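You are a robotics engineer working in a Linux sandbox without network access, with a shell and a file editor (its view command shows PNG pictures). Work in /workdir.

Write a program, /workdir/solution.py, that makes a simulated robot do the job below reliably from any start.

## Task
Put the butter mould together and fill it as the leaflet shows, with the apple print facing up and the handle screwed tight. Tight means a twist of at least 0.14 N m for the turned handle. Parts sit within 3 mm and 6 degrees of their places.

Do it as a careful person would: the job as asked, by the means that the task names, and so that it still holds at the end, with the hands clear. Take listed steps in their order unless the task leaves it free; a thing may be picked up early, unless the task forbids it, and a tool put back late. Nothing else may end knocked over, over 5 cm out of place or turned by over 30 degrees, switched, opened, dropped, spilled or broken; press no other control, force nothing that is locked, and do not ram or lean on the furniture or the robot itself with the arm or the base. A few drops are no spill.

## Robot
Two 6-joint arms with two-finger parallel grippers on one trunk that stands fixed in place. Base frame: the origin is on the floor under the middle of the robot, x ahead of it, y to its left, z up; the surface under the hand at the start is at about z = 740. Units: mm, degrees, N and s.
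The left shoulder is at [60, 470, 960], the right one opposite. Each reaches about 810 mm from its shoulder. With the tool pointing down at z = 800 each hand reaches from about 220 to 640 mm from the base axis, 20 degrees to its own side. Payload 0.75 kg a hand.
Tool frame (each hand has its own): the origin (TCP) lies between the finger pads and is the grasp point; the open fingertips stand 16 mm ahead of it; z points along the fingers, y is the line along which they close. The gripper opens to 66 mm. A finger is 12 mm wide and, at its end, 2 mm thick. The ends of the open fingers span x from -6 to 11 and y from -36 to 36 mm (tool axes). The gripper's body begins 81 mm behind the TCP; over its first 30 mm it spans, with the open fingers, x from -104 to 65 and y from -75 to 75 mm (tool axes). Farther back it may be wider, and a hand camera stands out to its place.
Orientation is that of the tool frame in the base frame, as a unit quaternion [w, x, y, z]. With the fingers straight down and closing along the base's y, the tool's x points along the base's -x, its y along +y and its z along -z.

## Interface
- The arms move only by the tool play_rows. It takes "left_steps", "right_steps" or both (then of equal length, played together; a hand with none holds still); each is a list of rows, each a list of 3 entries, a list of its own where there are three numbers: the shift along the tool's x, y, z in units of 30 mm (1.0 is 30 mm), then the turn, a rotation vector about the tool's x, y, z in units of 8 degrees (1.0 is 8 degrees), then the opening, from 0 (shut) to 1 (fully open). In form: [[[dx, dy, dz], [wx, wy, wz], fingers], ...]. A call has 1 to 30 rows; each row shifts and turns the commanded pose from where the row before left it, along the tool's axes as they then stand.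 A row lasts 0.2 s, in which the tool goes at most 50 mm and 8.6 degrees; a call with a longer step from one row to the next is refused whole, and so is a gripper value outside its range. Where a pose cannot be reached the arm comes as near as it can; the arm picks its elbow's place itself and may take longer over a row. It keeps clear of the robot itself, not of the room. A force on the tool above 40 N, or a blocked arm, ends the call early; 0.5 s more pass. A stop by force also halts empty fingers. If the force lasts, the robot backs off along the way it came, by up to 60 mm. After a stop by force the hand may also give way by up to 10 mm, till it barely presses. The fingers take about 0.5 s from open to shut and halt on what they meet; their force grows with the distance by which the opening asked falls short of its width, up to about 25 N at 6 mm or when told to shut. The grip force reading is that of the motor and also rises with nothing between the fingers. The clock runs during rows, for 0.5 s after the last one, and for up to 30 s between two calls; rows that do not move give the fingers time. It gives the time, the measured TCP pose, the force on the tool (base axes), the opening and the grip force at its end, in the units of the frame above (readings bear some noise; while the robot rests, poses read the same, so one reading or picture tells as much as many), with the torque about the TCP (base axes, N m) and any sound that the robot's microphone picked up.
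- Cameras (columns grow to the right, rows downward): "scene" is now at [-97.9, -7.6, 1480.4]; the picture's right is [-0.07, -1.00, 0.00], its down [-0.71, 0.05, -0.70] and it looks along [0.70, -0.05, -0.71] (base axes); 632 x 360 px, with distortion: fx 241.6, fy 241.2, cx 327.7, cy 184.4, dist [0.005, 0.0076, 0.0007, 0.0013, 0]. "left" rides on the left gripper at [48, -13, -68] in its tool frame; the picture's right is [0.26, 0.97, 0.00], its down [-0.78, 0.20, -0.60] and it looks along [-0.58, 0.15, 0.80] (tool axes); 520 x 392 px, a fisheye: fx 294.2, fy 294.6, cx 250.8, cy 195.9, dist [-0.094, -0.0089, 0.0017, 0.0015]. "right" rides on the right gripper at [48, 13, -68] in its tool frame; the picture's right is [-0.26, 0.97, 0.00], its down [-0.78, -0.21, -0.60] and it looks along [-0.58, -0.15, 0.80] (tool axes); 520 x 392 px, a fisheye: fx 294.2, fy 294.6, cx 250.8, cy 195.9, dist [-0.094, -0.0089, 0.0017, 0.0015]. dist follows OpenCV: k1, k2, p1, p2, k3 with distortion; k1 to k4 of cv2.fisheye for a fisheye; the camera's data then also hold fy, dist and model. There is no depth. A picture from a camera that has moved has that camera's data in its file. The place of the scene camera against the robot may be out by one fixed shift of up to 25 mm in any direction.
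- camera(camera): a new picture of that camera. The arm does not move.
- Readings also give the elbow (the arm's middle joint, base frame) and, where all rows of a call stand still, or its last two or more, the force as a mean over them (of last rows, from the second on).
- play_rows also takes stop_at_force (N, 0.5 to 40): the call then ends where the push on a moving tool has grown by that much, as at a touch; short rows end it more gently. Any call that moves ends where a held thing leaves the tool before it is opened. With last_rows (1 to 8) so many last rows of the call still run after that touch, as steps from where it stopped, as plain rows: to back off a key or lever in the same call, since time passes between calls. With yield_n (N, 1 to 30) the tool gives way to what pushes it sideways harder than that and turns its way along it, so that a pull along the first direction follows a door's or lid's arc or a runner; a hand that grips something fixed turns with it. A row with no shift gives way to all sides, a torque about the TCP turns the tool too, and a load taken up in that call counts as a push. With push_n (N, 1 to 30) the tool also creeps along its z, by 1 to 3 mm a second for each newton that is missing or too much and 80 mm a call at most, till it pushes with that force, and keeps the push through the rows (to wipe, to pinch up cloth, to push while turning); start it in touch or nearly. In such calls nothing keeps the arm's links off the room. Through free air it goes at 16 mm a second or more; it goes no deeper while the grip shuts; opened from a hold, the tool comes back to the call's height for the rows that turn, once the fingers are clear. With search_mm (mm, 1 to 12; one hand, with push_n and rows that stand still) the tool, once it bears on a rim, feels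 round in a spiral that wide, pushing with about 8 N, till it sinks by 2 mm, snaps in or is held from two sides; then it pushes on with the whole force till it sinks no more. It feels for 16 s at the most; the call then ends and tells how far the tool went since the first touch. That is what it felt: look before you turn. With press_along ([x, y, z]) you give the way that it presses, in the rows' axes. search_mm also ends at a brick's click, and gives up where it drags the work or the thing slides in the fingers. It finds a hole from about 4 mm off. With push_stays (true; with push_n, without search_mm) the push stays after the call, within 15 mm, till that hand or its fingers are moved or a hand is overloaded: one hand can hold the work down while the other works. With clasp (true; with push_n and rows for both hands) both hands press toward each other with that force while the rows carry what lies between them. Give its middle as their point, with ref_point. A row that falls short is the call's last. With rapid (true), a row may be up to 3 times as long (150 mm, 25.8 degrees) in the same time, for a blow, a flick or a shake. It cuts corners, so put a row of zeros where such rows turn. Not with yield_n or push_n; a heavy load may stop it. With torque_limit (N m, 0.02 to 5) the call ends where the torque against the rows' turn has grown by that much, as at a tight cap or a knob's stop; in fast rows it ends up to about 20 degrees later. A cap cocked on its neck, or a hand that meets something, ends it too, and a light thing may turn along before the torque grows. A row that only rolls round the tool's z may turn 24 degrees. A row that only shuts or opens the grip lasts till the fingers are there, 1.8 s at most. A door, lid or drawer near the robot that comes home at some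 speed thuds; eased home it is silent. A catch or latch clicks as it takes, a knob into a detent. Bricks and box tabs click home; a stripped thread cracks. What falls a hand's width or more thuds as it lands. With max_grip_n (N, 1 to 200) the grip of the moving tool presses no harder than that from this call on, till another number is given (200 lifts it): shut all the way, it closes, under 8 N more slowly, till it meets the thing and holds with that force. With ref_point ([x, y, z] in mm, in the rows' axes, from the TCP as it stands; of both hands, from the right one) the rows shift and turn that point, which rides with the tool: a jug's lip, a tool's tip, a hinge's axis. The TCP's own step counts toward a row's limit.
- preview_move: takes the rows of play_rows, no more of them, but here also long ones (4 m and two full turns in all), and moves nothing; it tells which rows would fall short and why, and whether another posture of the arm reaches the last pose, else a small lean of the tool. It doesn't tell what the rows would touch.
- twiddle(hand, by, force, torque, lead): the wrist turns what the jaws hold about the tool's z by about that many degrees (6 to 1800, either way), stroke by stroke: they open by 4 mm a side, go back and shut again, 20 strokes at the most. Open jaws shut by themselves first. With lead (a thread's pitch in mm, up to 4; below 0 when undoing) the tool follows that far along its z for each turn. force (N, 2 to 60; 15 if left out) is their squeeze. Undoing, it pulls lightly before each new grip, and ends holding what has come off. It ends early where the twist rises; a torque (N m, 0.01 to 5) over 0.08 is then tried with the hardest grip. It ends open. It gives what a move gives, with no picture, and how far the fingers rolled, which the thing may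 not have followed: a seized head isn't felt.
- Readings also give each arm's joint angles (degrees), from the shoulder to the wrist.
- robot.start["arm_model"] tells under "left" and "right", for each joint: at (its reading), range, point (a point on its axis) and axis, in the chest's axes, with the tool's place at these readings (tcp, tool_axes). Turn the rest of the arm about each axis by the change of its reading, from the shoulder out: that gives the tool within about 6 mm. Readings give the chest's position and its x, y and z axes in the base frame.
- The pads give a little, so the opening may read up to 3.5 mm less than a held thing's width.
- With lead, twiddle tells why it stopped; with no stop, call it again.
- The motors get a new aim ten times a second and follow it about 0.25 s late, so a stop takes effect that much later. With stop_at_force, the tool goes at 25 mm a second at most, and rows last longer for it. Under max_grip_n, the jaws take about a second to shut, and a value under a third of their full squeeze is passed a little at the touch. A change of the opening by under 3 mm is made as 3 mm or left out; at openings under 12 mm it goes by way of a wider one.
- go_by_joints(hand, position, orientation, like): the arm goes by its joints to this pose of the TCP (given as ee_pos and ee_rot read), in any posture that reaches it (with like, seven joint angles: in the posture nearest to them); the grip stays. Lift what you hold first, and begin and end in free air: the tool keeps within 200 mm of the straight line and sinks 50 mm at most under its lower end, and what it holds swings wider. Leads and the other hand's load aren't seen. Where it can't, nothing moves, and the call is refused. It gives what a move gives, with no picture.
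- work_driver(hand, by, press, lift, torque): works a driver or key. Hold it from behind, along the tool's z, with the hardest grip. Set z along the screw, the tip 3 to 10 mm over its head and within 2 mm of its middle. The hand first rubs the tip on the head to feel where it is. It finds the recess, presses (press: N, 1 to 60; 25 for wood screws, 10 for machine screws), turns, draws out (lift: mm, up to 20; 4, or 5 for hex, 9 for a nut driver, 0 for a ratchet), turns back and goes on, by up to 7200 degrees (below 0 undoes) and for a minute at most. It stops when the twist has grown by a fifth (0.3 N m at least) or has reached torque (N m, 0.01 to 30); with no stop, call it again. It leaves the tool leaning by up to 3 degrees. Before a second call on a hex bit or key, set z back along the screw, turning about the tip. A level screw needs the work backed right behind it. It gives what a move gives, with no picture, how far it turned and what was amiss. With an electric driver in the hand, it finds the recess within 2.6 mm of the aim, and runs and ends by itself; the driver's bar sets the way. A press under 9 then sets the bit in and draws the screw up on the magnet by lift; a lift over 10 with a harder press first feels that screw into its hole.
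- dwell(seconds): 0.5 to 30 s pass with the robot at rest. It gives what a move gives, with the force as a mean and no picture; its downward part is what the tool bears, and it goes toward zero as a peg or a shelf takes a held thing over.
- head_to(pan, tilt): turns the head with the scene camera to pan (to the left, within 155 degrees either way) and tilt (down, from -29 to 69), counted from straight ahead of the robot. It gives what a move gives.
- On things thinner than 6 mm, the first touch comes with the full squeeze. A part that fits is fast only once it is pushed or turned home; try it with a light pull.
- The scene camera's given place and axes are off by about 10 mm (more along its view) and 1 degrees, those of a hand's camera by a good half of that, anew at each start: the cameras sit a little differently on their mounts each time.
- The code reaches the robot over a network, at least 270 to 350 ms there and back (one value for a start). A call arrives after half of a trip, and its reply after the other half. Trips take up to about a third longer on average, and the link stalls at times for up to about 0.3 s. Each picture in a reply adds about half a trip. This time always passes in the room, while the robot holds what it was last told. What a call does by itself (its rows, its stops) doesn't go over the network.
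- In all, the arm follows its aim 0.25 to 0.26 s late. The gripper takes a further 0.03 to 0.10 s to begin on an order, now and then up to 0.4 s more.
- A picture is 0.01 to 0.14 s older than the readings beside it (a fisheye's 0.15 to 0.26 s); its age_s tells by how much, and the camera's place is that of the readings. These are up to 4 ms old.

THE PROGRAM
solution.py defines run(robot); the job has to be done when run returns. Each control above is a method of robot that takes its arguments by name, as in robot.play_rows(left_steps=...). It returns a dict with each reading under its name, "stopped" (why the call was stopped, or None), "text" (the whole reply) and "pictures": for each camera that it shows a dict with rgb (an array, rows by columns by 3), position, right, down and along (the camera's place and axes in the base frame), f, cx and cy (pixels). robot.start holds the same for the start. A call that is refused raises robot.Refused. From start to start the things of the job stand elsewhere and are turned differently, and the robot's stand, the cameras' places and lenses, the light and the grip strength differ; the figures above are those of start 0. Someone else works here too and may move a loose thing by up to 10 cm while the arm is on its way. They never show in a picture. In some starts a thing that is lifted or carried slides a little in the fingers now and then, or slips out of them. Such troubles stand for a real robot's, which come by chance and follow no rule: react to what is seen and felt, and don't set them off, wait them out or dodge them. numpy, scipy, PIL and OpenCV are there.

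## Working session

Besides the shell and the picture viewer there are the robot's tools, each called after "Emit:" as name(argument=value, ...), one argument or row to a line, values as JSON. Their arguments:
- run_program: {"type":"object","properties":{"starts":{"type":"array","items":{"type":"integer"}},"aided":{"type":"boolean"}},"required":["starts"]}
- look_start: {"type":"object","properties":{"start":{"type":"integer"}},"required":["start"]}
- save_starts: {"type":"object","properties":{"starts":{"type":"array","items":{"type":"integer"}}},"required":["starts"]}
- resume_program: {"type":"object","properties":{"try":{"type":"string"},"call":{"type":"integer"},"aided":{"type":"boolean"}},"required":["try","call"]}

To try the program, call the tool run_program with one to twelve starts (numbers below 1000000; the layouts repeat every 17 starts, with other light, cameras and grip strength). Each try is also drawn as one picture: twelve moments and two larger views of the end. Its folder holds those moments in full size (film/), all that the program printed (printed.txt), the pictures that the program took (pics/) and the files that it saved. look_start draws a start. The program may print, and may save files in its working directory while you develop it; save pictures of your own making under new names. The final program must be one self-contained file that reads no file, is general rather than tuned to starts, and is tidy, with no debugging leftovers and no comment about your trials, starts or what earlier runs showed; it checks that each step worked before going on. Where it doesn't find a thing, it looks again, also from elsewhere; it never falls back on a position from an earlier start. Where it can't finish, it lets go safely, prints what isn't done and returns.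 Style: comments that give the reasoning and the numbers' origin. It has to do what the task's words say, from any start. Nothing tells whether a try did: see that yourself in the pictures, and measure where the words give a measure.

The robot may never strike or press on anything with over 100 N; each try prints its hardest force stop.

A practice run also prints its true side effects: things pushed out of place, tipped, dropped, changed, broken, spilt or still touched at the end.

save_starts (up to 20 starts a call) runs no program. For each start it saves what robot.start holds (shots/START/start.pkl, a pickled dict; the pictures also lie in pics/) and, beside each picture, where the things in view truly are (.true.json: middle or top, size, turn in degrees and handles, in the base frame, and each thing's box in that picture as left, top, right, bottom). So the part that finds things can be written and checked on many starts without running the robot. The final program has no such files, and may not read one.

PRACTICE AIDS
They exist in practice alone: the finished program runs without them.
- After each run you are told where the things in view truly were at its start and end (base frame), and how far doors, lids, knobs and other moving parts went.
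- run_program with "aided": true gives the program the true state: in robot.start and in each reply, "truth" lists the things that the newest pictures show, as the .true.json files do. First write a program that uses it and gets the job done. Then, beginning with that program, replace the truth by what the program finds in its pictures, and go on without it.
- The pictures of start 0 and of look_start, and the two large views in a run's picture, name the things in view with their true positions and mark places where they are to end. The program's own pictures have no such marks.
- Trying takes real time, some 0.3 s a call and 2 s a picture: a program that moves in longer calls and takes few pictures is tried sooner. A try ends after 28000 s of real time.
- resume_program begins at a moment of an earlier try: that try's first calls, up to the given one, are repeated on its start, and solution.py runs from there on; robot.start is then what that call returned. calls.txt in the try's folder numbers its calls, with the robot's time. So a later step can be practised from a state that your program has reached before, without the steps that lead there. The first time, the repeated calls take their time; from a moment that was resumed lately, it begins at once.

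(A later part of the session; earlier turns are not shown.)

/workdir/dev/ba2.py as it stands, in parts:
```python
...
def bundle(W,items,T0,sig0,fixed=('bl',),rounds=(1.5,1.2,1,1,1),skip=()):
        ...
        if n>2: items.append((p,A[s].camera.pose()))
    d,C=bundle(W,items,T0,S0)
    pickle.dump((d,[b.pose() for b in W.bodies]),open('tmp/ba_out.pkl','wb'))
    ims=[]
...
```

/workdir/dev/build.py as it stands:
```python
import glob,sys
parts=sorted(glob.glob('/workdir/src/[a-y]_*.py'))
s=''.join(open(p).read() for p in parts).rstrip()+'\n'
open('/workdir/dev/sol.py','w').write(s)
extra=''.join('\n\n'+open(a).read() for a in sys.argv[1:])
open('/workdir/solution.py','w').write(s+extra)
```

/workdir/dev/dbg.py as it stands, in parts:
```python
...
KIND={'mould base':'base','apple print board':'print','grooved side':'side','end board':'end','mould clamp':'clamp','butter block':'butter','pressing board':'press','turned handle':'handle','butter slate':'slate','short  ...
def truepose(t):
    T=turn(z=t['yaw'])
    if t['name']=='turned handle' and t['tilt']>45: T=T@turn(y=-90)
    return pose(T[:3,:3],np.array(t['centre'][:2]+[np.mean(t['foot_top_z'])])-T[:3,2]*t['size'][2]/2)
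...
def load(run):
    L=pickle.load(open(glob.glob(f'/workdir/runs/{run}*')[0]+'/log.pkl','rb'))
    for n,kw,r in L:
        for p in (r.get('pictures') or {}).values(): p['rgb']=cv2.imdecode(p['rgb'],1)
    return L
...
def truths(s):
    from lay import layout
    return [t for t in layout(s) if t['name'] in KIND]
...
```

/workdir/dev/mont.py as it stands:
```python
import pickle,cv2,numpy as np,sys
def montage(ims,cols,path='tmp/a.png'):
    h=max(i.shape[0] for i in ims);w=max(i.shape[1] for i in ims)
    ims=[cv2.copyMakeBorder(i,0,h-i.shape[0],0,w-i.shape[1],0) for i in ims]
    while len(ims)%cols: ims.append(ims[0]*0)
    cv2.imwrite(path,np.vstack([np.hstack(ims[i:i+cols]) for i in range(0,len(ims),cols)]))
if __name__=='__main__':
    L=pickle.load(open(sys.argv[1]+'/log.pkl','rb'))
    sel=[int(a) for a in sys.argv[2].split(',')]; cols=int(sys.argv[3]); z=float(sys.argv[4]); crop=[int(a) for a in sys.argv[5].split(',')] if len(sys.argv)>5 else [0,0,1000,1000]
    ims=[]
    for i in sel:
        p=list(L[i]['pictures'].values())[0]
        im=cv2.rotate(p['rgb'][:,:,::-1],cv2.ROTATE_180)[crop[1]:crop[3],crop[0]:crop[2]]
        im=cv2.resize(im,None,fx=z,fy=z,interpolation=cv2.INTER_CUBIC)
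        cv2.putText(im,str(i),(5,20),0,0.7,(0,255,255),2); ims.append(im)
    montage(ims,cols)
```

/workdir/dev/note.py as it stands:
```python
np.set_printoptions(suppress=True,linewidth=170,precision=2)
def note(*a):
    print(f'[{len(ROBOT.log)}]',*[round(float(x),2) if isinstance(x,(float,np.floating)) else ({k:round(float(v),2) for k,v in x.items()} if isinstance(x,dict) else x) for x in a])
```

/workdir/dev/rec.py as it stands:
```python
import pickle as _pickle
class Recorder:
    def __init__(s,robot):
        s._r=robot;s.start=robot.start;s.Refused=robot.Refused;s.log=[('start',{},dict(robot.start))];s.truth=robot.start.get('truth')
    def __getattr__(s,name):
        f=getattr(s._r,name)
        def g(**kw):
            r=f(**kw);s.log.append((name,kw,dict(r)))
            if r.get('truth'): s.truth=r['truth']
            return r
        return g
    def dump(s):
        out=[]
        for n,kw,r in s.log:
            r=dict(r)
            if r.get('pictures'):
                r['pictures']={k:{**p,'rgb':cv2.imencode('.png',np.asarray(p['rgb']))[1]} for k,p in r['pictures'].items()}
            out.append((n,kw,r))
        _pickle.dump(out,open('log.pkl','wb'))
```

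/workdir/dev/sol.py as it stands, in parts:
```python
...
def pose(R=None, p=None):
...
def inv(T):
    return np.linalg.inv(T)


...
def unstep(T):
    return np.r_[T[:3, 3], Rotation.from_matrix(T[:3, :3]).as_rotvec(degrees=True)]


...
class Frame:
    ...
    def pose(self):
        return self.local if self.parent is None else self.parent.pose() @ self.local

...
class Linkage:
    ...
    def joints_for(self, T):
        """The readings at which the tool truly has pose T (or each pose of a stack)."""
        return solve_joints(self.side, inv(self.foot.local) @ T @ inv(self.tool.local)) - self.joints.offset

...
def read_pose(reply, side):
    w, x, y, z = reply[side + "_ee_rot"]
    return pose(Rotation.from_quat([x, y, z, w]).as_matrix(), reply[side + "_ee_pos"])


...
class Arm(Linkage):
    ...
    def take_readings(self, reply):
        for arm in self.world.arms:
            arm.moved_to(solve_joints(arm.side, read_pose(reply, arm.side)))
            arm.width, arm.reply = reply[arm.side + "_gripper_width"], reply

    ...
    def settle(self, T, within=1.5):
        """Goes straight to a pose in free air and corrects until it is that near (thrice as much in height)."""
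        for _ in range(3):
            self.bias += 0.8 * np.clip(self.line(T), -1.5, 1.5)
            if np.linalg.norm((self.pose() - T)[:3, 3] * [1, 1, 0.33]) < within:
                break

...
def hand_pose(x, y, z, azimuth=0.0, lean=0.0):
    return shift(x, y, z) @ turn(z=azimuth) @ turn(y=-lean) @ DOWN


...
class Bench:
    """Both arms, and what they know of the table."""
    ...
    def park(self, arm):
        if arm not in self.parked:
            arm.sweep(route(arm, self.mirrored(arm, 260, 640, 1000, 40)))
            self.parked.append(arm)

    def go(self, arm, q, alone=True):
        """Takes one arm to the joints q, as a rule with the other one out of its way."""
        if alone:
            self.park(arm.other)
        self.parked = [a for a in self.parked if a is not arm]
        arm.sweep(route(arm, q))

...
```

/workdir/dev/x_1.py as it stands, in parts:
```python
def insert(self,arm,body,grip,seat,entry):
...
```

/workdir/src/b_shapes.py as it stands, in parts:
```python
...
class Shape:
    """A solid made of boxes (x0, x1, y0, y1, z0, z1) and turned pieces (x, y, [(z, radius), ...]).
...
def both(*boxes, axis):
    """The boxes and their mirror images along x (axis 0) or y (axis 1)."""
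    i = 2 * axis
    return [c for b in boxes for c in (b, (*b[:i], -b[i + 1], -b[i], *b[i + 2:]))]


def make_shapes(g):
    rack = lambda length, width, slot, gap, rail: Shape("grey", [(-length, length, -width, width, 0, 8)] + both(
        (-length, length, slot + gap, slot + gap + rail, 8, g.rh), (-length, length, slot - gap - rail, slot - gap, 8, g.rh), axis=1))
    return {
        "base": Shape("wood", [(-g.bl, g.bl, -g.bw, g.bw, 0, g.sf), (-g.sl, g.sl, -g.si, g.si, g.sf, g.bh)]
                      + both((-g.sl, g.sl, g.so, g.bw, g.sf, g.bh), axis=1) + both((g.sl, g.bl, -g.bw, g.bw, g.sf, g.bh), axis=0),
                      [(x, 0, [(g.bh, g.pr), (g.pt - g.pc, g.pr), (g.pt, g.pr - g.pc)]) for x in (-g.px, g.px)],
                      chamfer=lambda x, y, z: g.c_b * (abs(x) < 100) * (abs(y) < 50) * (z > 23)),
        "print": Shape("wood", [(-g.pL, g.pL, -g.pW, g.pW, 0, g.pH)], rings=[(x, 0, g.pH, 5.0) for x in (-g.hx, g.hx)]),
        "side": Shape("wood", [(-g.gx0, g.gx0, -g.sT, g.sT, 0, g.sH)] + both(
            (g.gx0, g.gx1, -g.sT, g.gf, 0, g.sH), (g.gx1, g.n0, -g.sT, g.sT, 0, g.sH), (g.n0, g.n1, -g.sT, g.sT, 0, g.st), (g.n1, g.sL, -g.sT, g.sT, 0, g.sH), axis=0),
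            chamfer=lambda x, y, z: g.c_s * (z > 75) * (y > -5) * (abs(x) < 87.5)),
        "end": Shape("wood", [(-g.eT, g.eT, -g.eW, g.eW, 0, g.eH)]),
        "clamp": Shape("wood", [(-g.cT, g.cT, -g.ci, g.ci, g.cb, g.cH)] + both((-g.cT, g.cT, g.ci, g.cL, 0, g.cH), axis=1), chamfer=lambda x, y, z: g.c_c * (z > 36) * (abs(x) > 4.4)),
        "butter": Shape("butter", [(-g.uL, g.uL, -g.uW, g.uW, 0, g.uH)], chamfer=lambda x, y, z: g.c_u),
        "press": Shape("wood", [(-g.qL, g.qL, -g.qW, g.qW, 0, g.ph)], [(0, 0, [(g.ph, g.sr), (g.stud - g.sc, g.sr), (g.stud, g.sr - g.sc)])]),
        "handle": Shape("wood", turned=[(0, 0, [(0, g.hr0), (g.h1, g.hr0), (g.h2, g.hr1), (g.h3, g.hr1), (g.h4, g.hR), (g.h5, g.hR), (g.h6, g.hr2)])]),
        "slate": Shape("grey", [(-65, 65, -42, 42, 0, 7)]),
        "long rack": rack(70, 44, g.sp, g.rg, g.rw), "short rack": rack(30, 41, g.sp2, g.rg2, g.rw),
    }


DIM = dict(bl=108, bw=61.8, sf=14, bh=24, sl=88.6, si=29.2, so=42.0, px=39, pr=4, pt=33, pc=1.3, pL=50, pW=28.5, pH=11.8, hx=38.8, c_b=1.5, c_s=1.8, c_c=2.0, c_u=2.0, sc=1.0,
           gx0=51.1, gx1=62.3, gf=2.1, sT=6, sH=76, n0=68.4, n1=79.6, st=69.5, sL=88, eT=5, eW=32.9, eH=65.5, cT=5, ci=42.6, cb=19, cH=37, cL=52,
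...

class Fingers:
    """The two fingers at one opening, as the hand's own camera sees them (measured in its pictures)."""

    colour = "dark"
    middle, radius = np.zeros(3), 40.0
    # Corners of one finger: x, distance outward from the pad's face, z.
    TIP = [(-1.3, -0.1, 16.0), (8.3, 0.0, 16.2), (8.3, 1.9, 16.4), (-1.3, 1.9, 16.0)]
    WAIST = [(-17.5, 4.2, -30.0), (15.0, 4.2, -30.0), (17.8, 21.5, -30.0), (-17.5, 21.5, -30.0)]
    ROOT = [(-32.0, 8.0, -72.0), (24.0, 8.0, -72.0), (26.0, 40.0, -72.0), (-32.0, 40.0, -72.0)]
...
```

View /workdir/tmp/a.png

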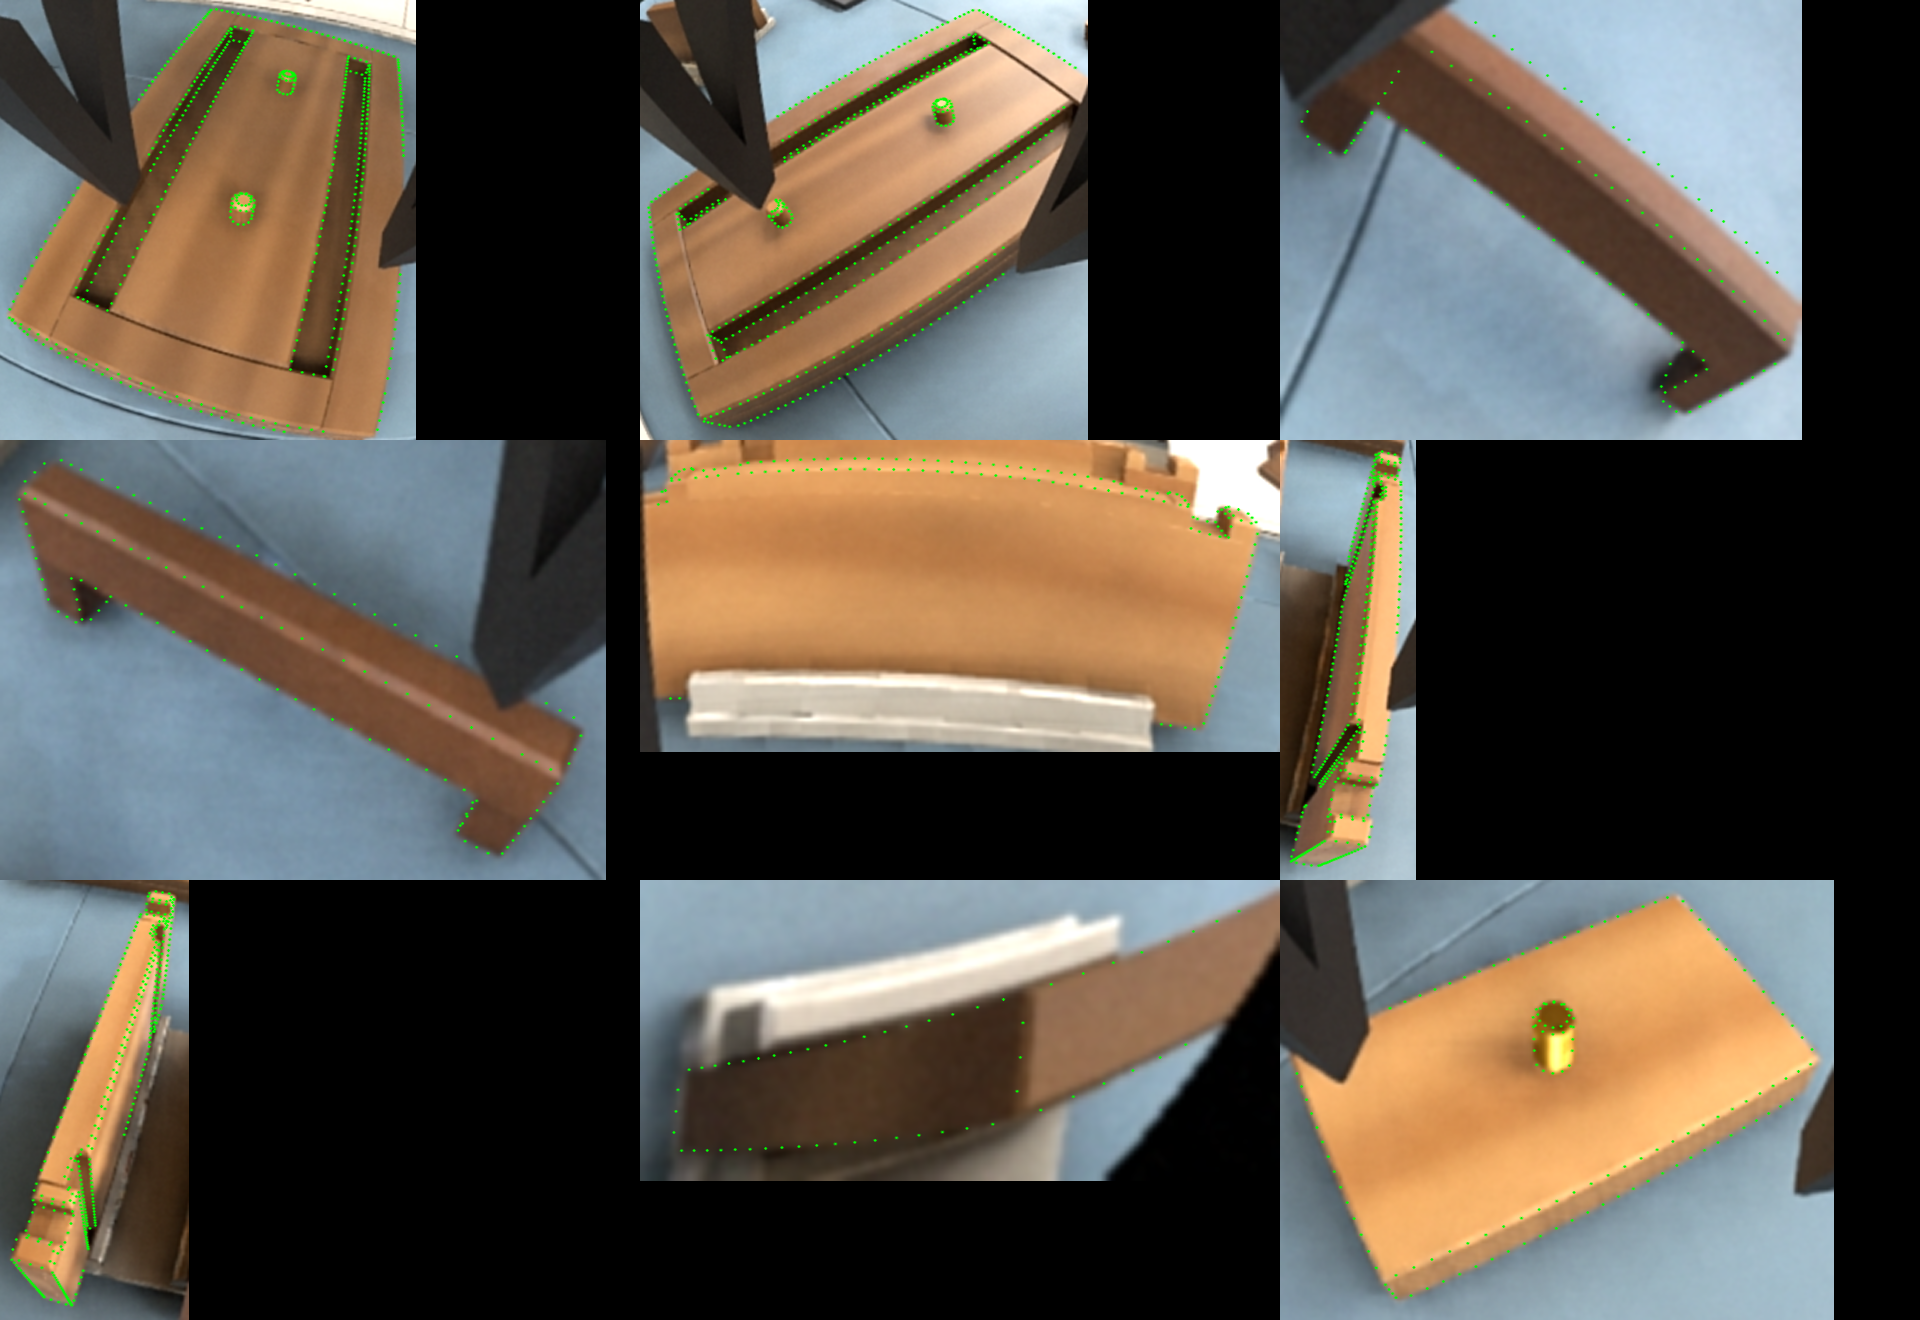

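```bash
cd /workdir && python - <<'E'
p='src/b_shapes.py';s=open(p).read()
s=s.replace('(z > 23)','(z > g.bh - .5)').replace('(z > 75)','(z > g.sH - .5)').replace('(z > 36)','(z > g.cH - .5)')
for a in('g.bw, 0, g.sf','g.pW, 0, g.pH','g.sT, 0, g.s','g.gf, 0, g.sH','g.eW, 0, g.eH','g.cL, 0, g.cH','g.qW, 0, g.ph'):
    s=s.replace(a,a.replace(', 0,',', g.z0,'))
s=s.replace('DIM = dict(','DIM = dict(z0=0.7, c_n=1.5, ')
s=s.replace('g.c_s * (z > g.sH - .5) * (y > -5) * (abs(x) < 87.5)','(z > g.sH - .5) * (g.c_s * (y > 5.6) * (abs(x) < 50) + g.c_n * (abs(y) < 5.6) * (abs(abs(x) - 74) < 8))')
open(p,'w').write(s)
p='dev/ba2.py';s=open(p).read()
s=s.replace("bundle(W,items,T0,S0)\n    pickle","bundle(W,items,T0,S0,fixed=('bl','pt','sH','stud'))\n    pickle")
open(p,'w').write(s)
E
python dev/build.py && time python dev/ba2.py | head -6
```

```text
1.5 0.408 25238
1.2 0.3 26762
1 0.257 25268
1 0.253 25396
1 0.252 25523
z0=1.16(0.05) c_n=0.92(0.05) bl=107.99(0.02) bw=61.69(0.04) sf=13.65(0.10) bh=23.28(0.07) sl=89.34(0.06) si=29.05(0.04) so=42.54(0.04) px=39.19(0.05) pr=3.82(0.03) pt=33.00(0.02) pc=1.34(0.06) pL=50.14(0.06) pW=28.59(0.04) pH=12.54(0.09) hx=39.01(0.09) c_b=0.71(0.04) c_s=1.11(0.04) c_c=1.50(0.02) c_u=1.62(0.07) sc=0.79(0.08) gx0=51.26(0.05) gx1=62.52(0.05) gf=2.05(0.04) sT=5.98(0.01) sH=76.00(0.02) n0=68.72(0.05) n1=80.04(0.06) st=69.13(0.07) sL=88.26(0.05) eT=5.03(0.02) eW=33.03(0.03) eH=65.47(0.07) cT=5.04(0.01) ci=42.64(0.04) cb=18.17(0.08) cH=36.40(0.07) cL=52.17(0.04) uL=48.78(0.07) uW=26.83(0.05) uH=43.96(0.13) qL=50.26(0.05) qW=28.26(0.04) ph=15.53(0.10) sr=3.81(0.04) stud=30.00(0.02) hr0=12.81(0.03) h1=3.99(0.08) h2=10.12(0.09) hr1=9.92(0.04) h3=14.64(0.09) h4=22.38(0.09) hR=16.68(0.03) h5=36.90(0.08) h6=42.00(0.08) hr2=10.17(0.10) rh=18.69(0.06) sp=28.25(0.03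) sp2=26.29(0.03) rg=7.30(0.04) rg2=6.30(0.04) rw=5.97(0.04)
real	0m27.666s
user	0m32.803s
sys	0m0.580s
```

View /workdir/tmp/a.png

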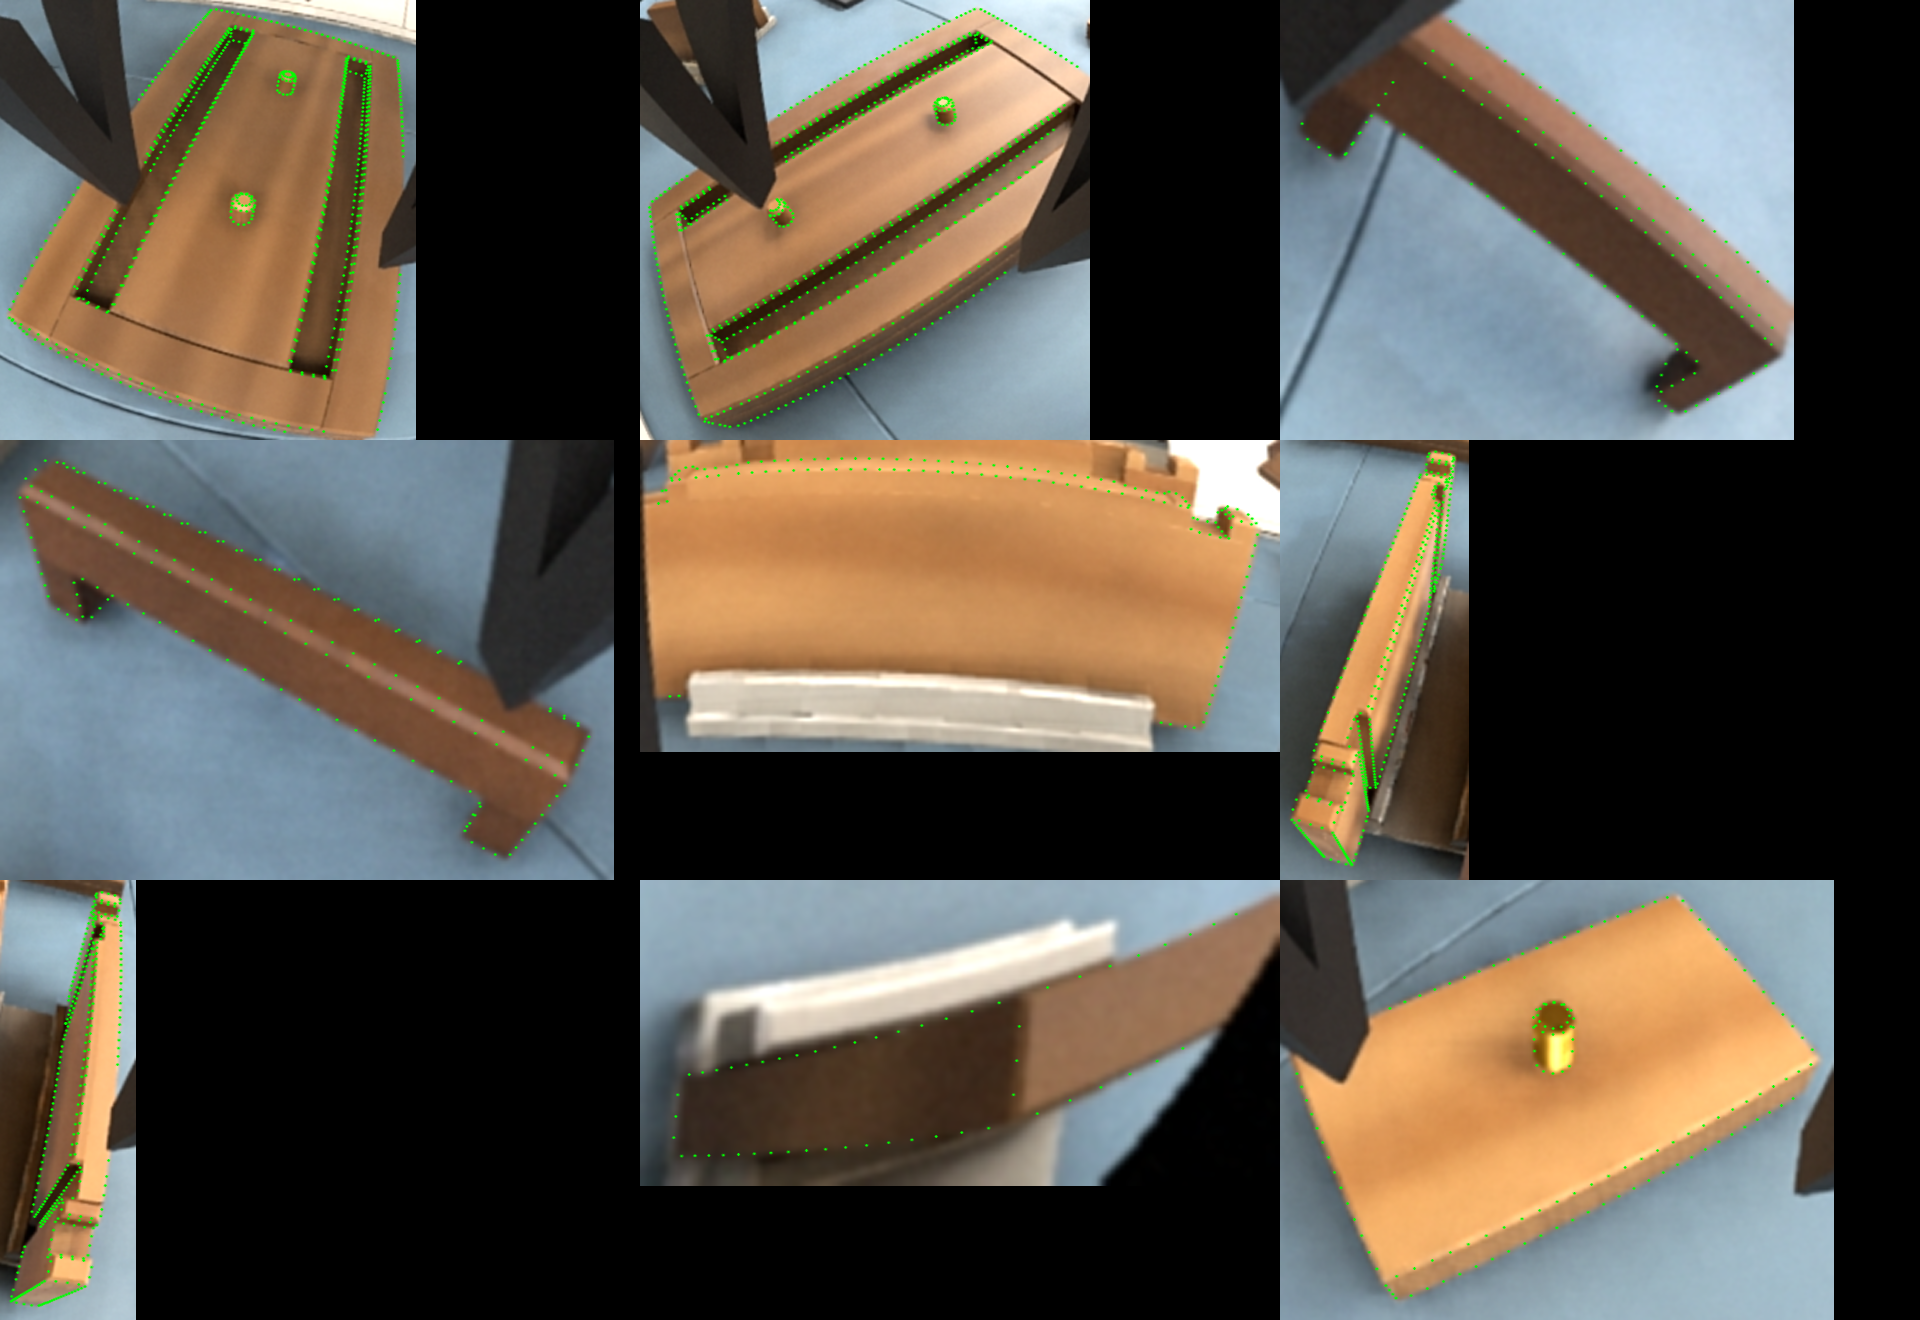

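```bash
cd /workdir && cp src/b_shapes.py tmp/b_shapes_param.py && python - <<'E'
p='src/b_shapes.py';s=open(p).read()
old=s[s.index('def make_shapes'):s.index('class Fingers')]
new='''def rack(length, width, slot, gap):
    """A plate with two slots, each between two rails."""
    rails = [(-length, length, y - 3, y + 3, 8, 18.7) for y in (slot - gap - 3, slot + gap + 3)]
    return Shape("grey", [(-length, length, -width, width, 0, 8)] + both(*rails, axis=1))


# Sizes measured in close pictures. Each origin is the middle of the part's foot; the bottom
# edges are eased, so they show 1 mm above it. A side's grooves face its +y.
SHAPES = {
    "base": Shape("wood", [(-108, 108, -61.7, 61.7, 1, 13.7), (-89.3, 89.3, -29.1, 29.1, 13.7, 23.3)]
                  + both((-89.3, 89.3, 42.5, 61.7, 13.7, 23.3), axis=1) + both((89.3, 108, -61.7, 61.7, 13.7, 23.3), axis=0),
                  [(x, 0, [(23.3, 3.8), (31.7, 3.8), (33, 2.5)]) for x in (-39.1, 39.1)],
                  chamfer=lambda x, y, z: 0.8 * (abs(x) < 100) * (abs(y) < 50) * (z > 23)),
    "print": Shape("wood", [(-50.1, 50.1, -28.6, 28.6, 1, 12.3)], rings=[(x, 0, 12.3, 5.0) for x in (-39, 39)]),
    "side": Shape("wood", [(-51.25, 51.25, -6, 6, 1, 76)]
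                  + both((51.25, 62.5, -6, 2.05, 1, 76), (62.5, 68.7, -6, 6, 1, 76), (68.7, 80, -6, 6, 1, 69.1),
                         (80, 88.2, -6, 6, 1, 76), axis=0),
                  chamfer=lambda x, y, z: 1.1 * (z > 75.5) * np.where(abs(x) < 50, y > 5.6, (abs(y) < 5.6) * (abs(abs(x) - 74) < 8))),
    "end": Shape("wood", [(-5, 5, -33, 33, 1, 65.5)]),
    "clamp": Shape("wood", [(-5, 5, -42.6, 42.6, 18.2, 36.4)] + both((-5, 5, 42.6, 52.2, 1, 36.4), axis=1),
                   chamfer=lambda x, y, z: 1.5 * (z > 36) * (abs(x) > 4.4)),
    "butter": Shape("butter", [(-48.8, 48.8, -26.9, 26.9, 0, 44)], chamfer=lambda x, y, z: 1.6),
    "press": Shape("wood", [(-50.3, 50.3, -28.3, 28.3, 1, 15.5)], [(0, 0, [(15.5, 3.8), (29.2, 3.8), (30, 3)])]),
    "handle": Shape("wood", turned=[(0, 0, [(0, 12.8), (4, 12.8), (10, 9.9), (14.7, 9.9), (22.4, 16.7), (36.9, 16.7), (42, 10.1)])]),
    "slate": Shape("grey", [(-65, 65, -42, 42, 0, 7)]),
    "long rack": rack(70, 44, 28.2, 7.3),
    "short rack": rack(30, 41, 26.3, 6.3),
}


'''
s=s.replace(old,new);open(p,'w').write(s)
E
cat > dev/x_3.py <<'E'
def run(robot):
    global ROBOT
    ROBOT=robot=Recorder(robot);B=Bench(robot);W=B.world
    import re
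    try:
        for a in B.arms: B.park(a)
        arm=B.arms[1];B.go(arm,arm.joints_for(hand_pose(380,-200,950,30)))
        def rows(Ts):
            out=[];c=arm.command
            for T in Ts:
                v=unstep(inv(c)@T);out.append([(v[:3]/30).tolist(),(v[3:]/8).tolist(),1.0]);c=T
            return out
        first=True
        for az,lean in((0,0),(90,0),(170,0),(70,35)):
            for z in(760,830,900,1000):
                line=[]
                for y in(50,-50,-150,-250,-350):
                    r=robot.preview_move(right_steps=rows([hand_pose(330,y,z,az,lean),hand_pose(60,y,z,az,lean)]))
                    if first: print(r['text'][:700],list(r));first=False
                    m=re.findall(r'row (\d): ([^;]*); short by ([\d.]+)',r['text'])
                    line.append(' '.join(f"r{a}:{b[-12:]}:{60+float(c):.0f}" for a,b,c in m) or 'ok')
                print(az,lean,z,line)
        # resync test
        T=hand_pose(380,-200,950,30);arm.settle(T);note('settled',unstep(inv(T)@arm.pose()),arm.bias)
        r=robot.go_by_joints(hand='right',position=arm.reply['right_ee_pos'],orientation=arm.reply['right_ee_rot'],like=arm.reply['right_joint angles'])
        arm.command=read_pose(arm.reply,'right');arm.take_readings(r);print(r['stopped'],[k for k in r if 'left' not in k]);note('after',unstep(inv(T)@arm.pose()))
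        arm.line(T);note('line',unstep(inv(T)@arm.pose()))
        r=robot.play_rows(right_steps=[[[0,0,0],[0,0,0],1.0]]*5,push_n=4);print(r['stopped'],[k for k in r if 'left' not in k]);arm.take_readings(r);note('push',unstep(inv(T)@arm.pose()))
        arm.line(T);note('line',unstep(inv(T)@arm.pose()))
    finally: robot.dump()
E
python dev/build.py dev/rec.py dev/note.py dev/x_3.py && python - <<'E'
import sys;sys.path.insert(0,'dev')
from dbg import *
L=load('017');print(L[106][2]['stopped'])
E
```

```text
stopped in row 5 (left hand): it sank and bears again, or is held from two sides; the commanded pose is now the measured one
```

Emit:
run_program(
  starts=[11],
)

```text
start 11: the program ran to its end; ended at 56 s after 88 calls; force stops 0; side effects: none; picture: runs/018_start11/film.png
truly, at the start (base frame, mm): mould base middle [449.0, 53.0, 756.0], turned -178.0 degrees; apple print board middle [451.0, 317.0, 746.0], turned 7.0 degrees; grooved side middle [564.0, 354.0, 786.0], turned -105.0 degrees; end board middle [568.0, -199.0, 781.0], turned 3.0 degrees; mould clamp middle [664.0, -327.0, 759.0], turned 95.0 degrees; grooved side middle [618.0, 340.0, 786.0], turned 75.0 degrees; end board middle [619.0, -197.0, 781.0], turned 3.0 degrees; mould clamp middle [566.0, -398.0, 759.0], turned -49.0 degrees; butter block middle [318.0, -191.0, 762.0], turned -145.0 degrees; pressing board middle [461.0, 496.0, 755.0], turned 108.0 degrees; turned handle middle [449.0, -62.0, 757.0], turned 72.0 degrees; butter slate middle [445.0, -170.0, 743.0], turned -90.0 degrees; short rack middle [593.0, -198.0, 750.0], turned -87.0 degrees
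truly, at the end (base frame, mm): mould base middle [449.0, 53.0, 756.0], turned -178.0 degrees; apple print board middle [451.0, 317.0, 746.0], turned 7.0 degrees; grooved side middle [564.0, 354.0, 786.0], turned -105.0 degrees; end board middle [568.0, -199.0, 781.0], turned 3.0 degrees; mould clamp middle [664.0, -327.0, 759.0], turned 95.0 degrees; grooved side middle [618.0, 340.0, 786.0], turned 75.0 degrees; end board middle [619.0, -197.0, 781.0], turned 3.0 degrees; mould clamp middle [566.0, -398.0, 759.0], turned -49.0 degrees; butter block middle [318.0, -191.0, 762.0], turned -145.0 degrees; pressing board middle [461.0, 496.0, 755.0], turned 108.0 degrees; turned handle middle [449.0, -62.0, 757.0], turned 72.0 degrees; butter slate middle [445.0, -170.0, 743.0], turned -90.0 degrees; short rack middle [593.0, -198.0, 750.0], turned -87.0 degrees
 short: row 2 (row 2: the arm would meet the robot's body; short by 171.0 mm and 0.0 degrees; no clear posture reaches the last pose from here) ['stopped', 'text', 'right hand would fall short', 'pictures']
0 0 760 ["r2:robot's body:231", "r2:robot's body:231", "r2:robot's body:231", "r2:robot's body:232", "r2:robot's body:233"]
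0 0 830 ["r2:robot's body:187", "r2:robot's body:186", "r2:robot's body:186", "r2:robot's body:188", "r2:robot's body:186"]
0 0 900 ['ok', 'ok', 'ok', 'ok', "r2:robot's body:134"]
0 0 1000 ['r1:is stretched:99', 'ok', 'ok', 'ok', 'ok']
90 0 760 ["r2:robot's body:236", "r2:robot's body:236", "r2:robot's body:247", "r2:robot's body:249", "r2:robot's body:250"]
90 0 830 ["r2:robot's body:216", "r2:robot's body:216", "r2:robot's body:218", "r2:robot's body:218", "r2:robot's body:218"]
90 0 900 ['ok', 'ok', 'ok', 'ok', 'ok']
90 0 1000 ['r1:is stretched:98', 'ok', 'ok', 'ok', 'ok']
170 0 760 ["r2:robot's body:211", "r2:robot's body:211", "r2:robot's body:211", "r2:robot's body:211", "r2:robot's body:211"]
170 0 830 ["r2:robot's body:189", "r2:robot's body:191", "r2:robot's body:190", "r2:robot's body:192", "r2:robot's body:192"]
170 0 900 ['ok', 'ok', 'ok', 'ok', "r2:robot's body:123"]
170 0 1000 ['r1:is stretched:96', 'ok', 'ok', 'ok', 'ok']
70 35 760 ["r2:robot's body:268", "r2:robot's body:268", "r2:robot's body:268", "r2:robot's body:268", "r2:robot's body:268"]
70 35 830 ["r2:robot's body:223", "r2:robot's body:223", "r2:robot's body:225", "r2:robot's body:226", "r2:robot's body:228"]
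70 35 900 ['ok', 'ok', 'ok', 'ok', "r2:robot's body:171"]
70 35 1000 ['ok', 'ok', 'ok', 'ok', 'r2:this posture:102']
[85] settled [-0.79 -0.23 -1.4   0.06 -0.22  0.34] [ 0.   -0.34  0.14  0.08 -0.03 -0.3 ]
None ['stopped', 'text', 'clock', 'right_ee_pos', 'right_ee_rot', 'right_force', 'right_wrist_torque', 'right_gripper_width', 'right_gripper_force', 'right_joint angles', 'right_elbow', 'chest position', 'chest axes', 'head pan, tilt', 'pictures']
[86] after [-0.38 -0.34  0.8   0.33  0.09  0.2 ]
[87] line [ 3.77 -0.94  6.9   0.12  1.34 -0.16]
None ['stopped', 'text', 'clock', 'right_ee_pos', 'right_ee_rot', 'right_force', 'right_mean force', 'right_wrist_torque', 'right_gripper_width', 'right_gripper_force', 'right_joint angles', 'right_elbow', "right joints allow a turn about the tool's z of", 'chest position', 'chest axes', 'head pan, tilt', 'pictures']
[88] push [ 2.41 -0.57 10.3  -0.01  0.47 -0.27]
[89] line [ 4.03  0.02 18.7   0.09  1.45 -0.38]
```

```bash
cd /workdir && python - <<'E'
import sys;sys.path.insert(0,'dev')
from dbg import *
for s in range(17):
    T=truths(s);o=[f"{KIND[t['name']]}:tilt{t['tilt']}" for t in T if t['tilt'] and KIND[t['name']]!='handle']
    S=[truepose(t) for t in T if KIND[t['name']]=='side']
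    if len(S)==2: o.append('grooves '+' '.join('in' if (inv(a)@b)[1,3]>0 else 'OUT' for a,b in(S,S[::-1])))
    o+=[f"butter z {t['foot_top_z']}" for t in T if KIND[t['name']]=='butter' and t['foot_top_z'][0]!=740]
    print(s,*o,end=' | ')
E
```

```text
0 grooves in in | 1 grooves in in | 2 butter:tilt4 grooves in in | 3 grooves in in | 4 grooves in in | 5 grooves in in butter z [747.0, 791.0] | 6 butter:tilt5 grooves in in | 7 grooves in in | 8 grooves in in | 9 grooves in in | 10 butter:tilt8 grooves in in | 11 grooves in in | 12 grooves in in | 13 grooves in in | 14 grooves in in butter z [747.0, 791.0] | 15 grooves in in | 16 grooves in in | 
```

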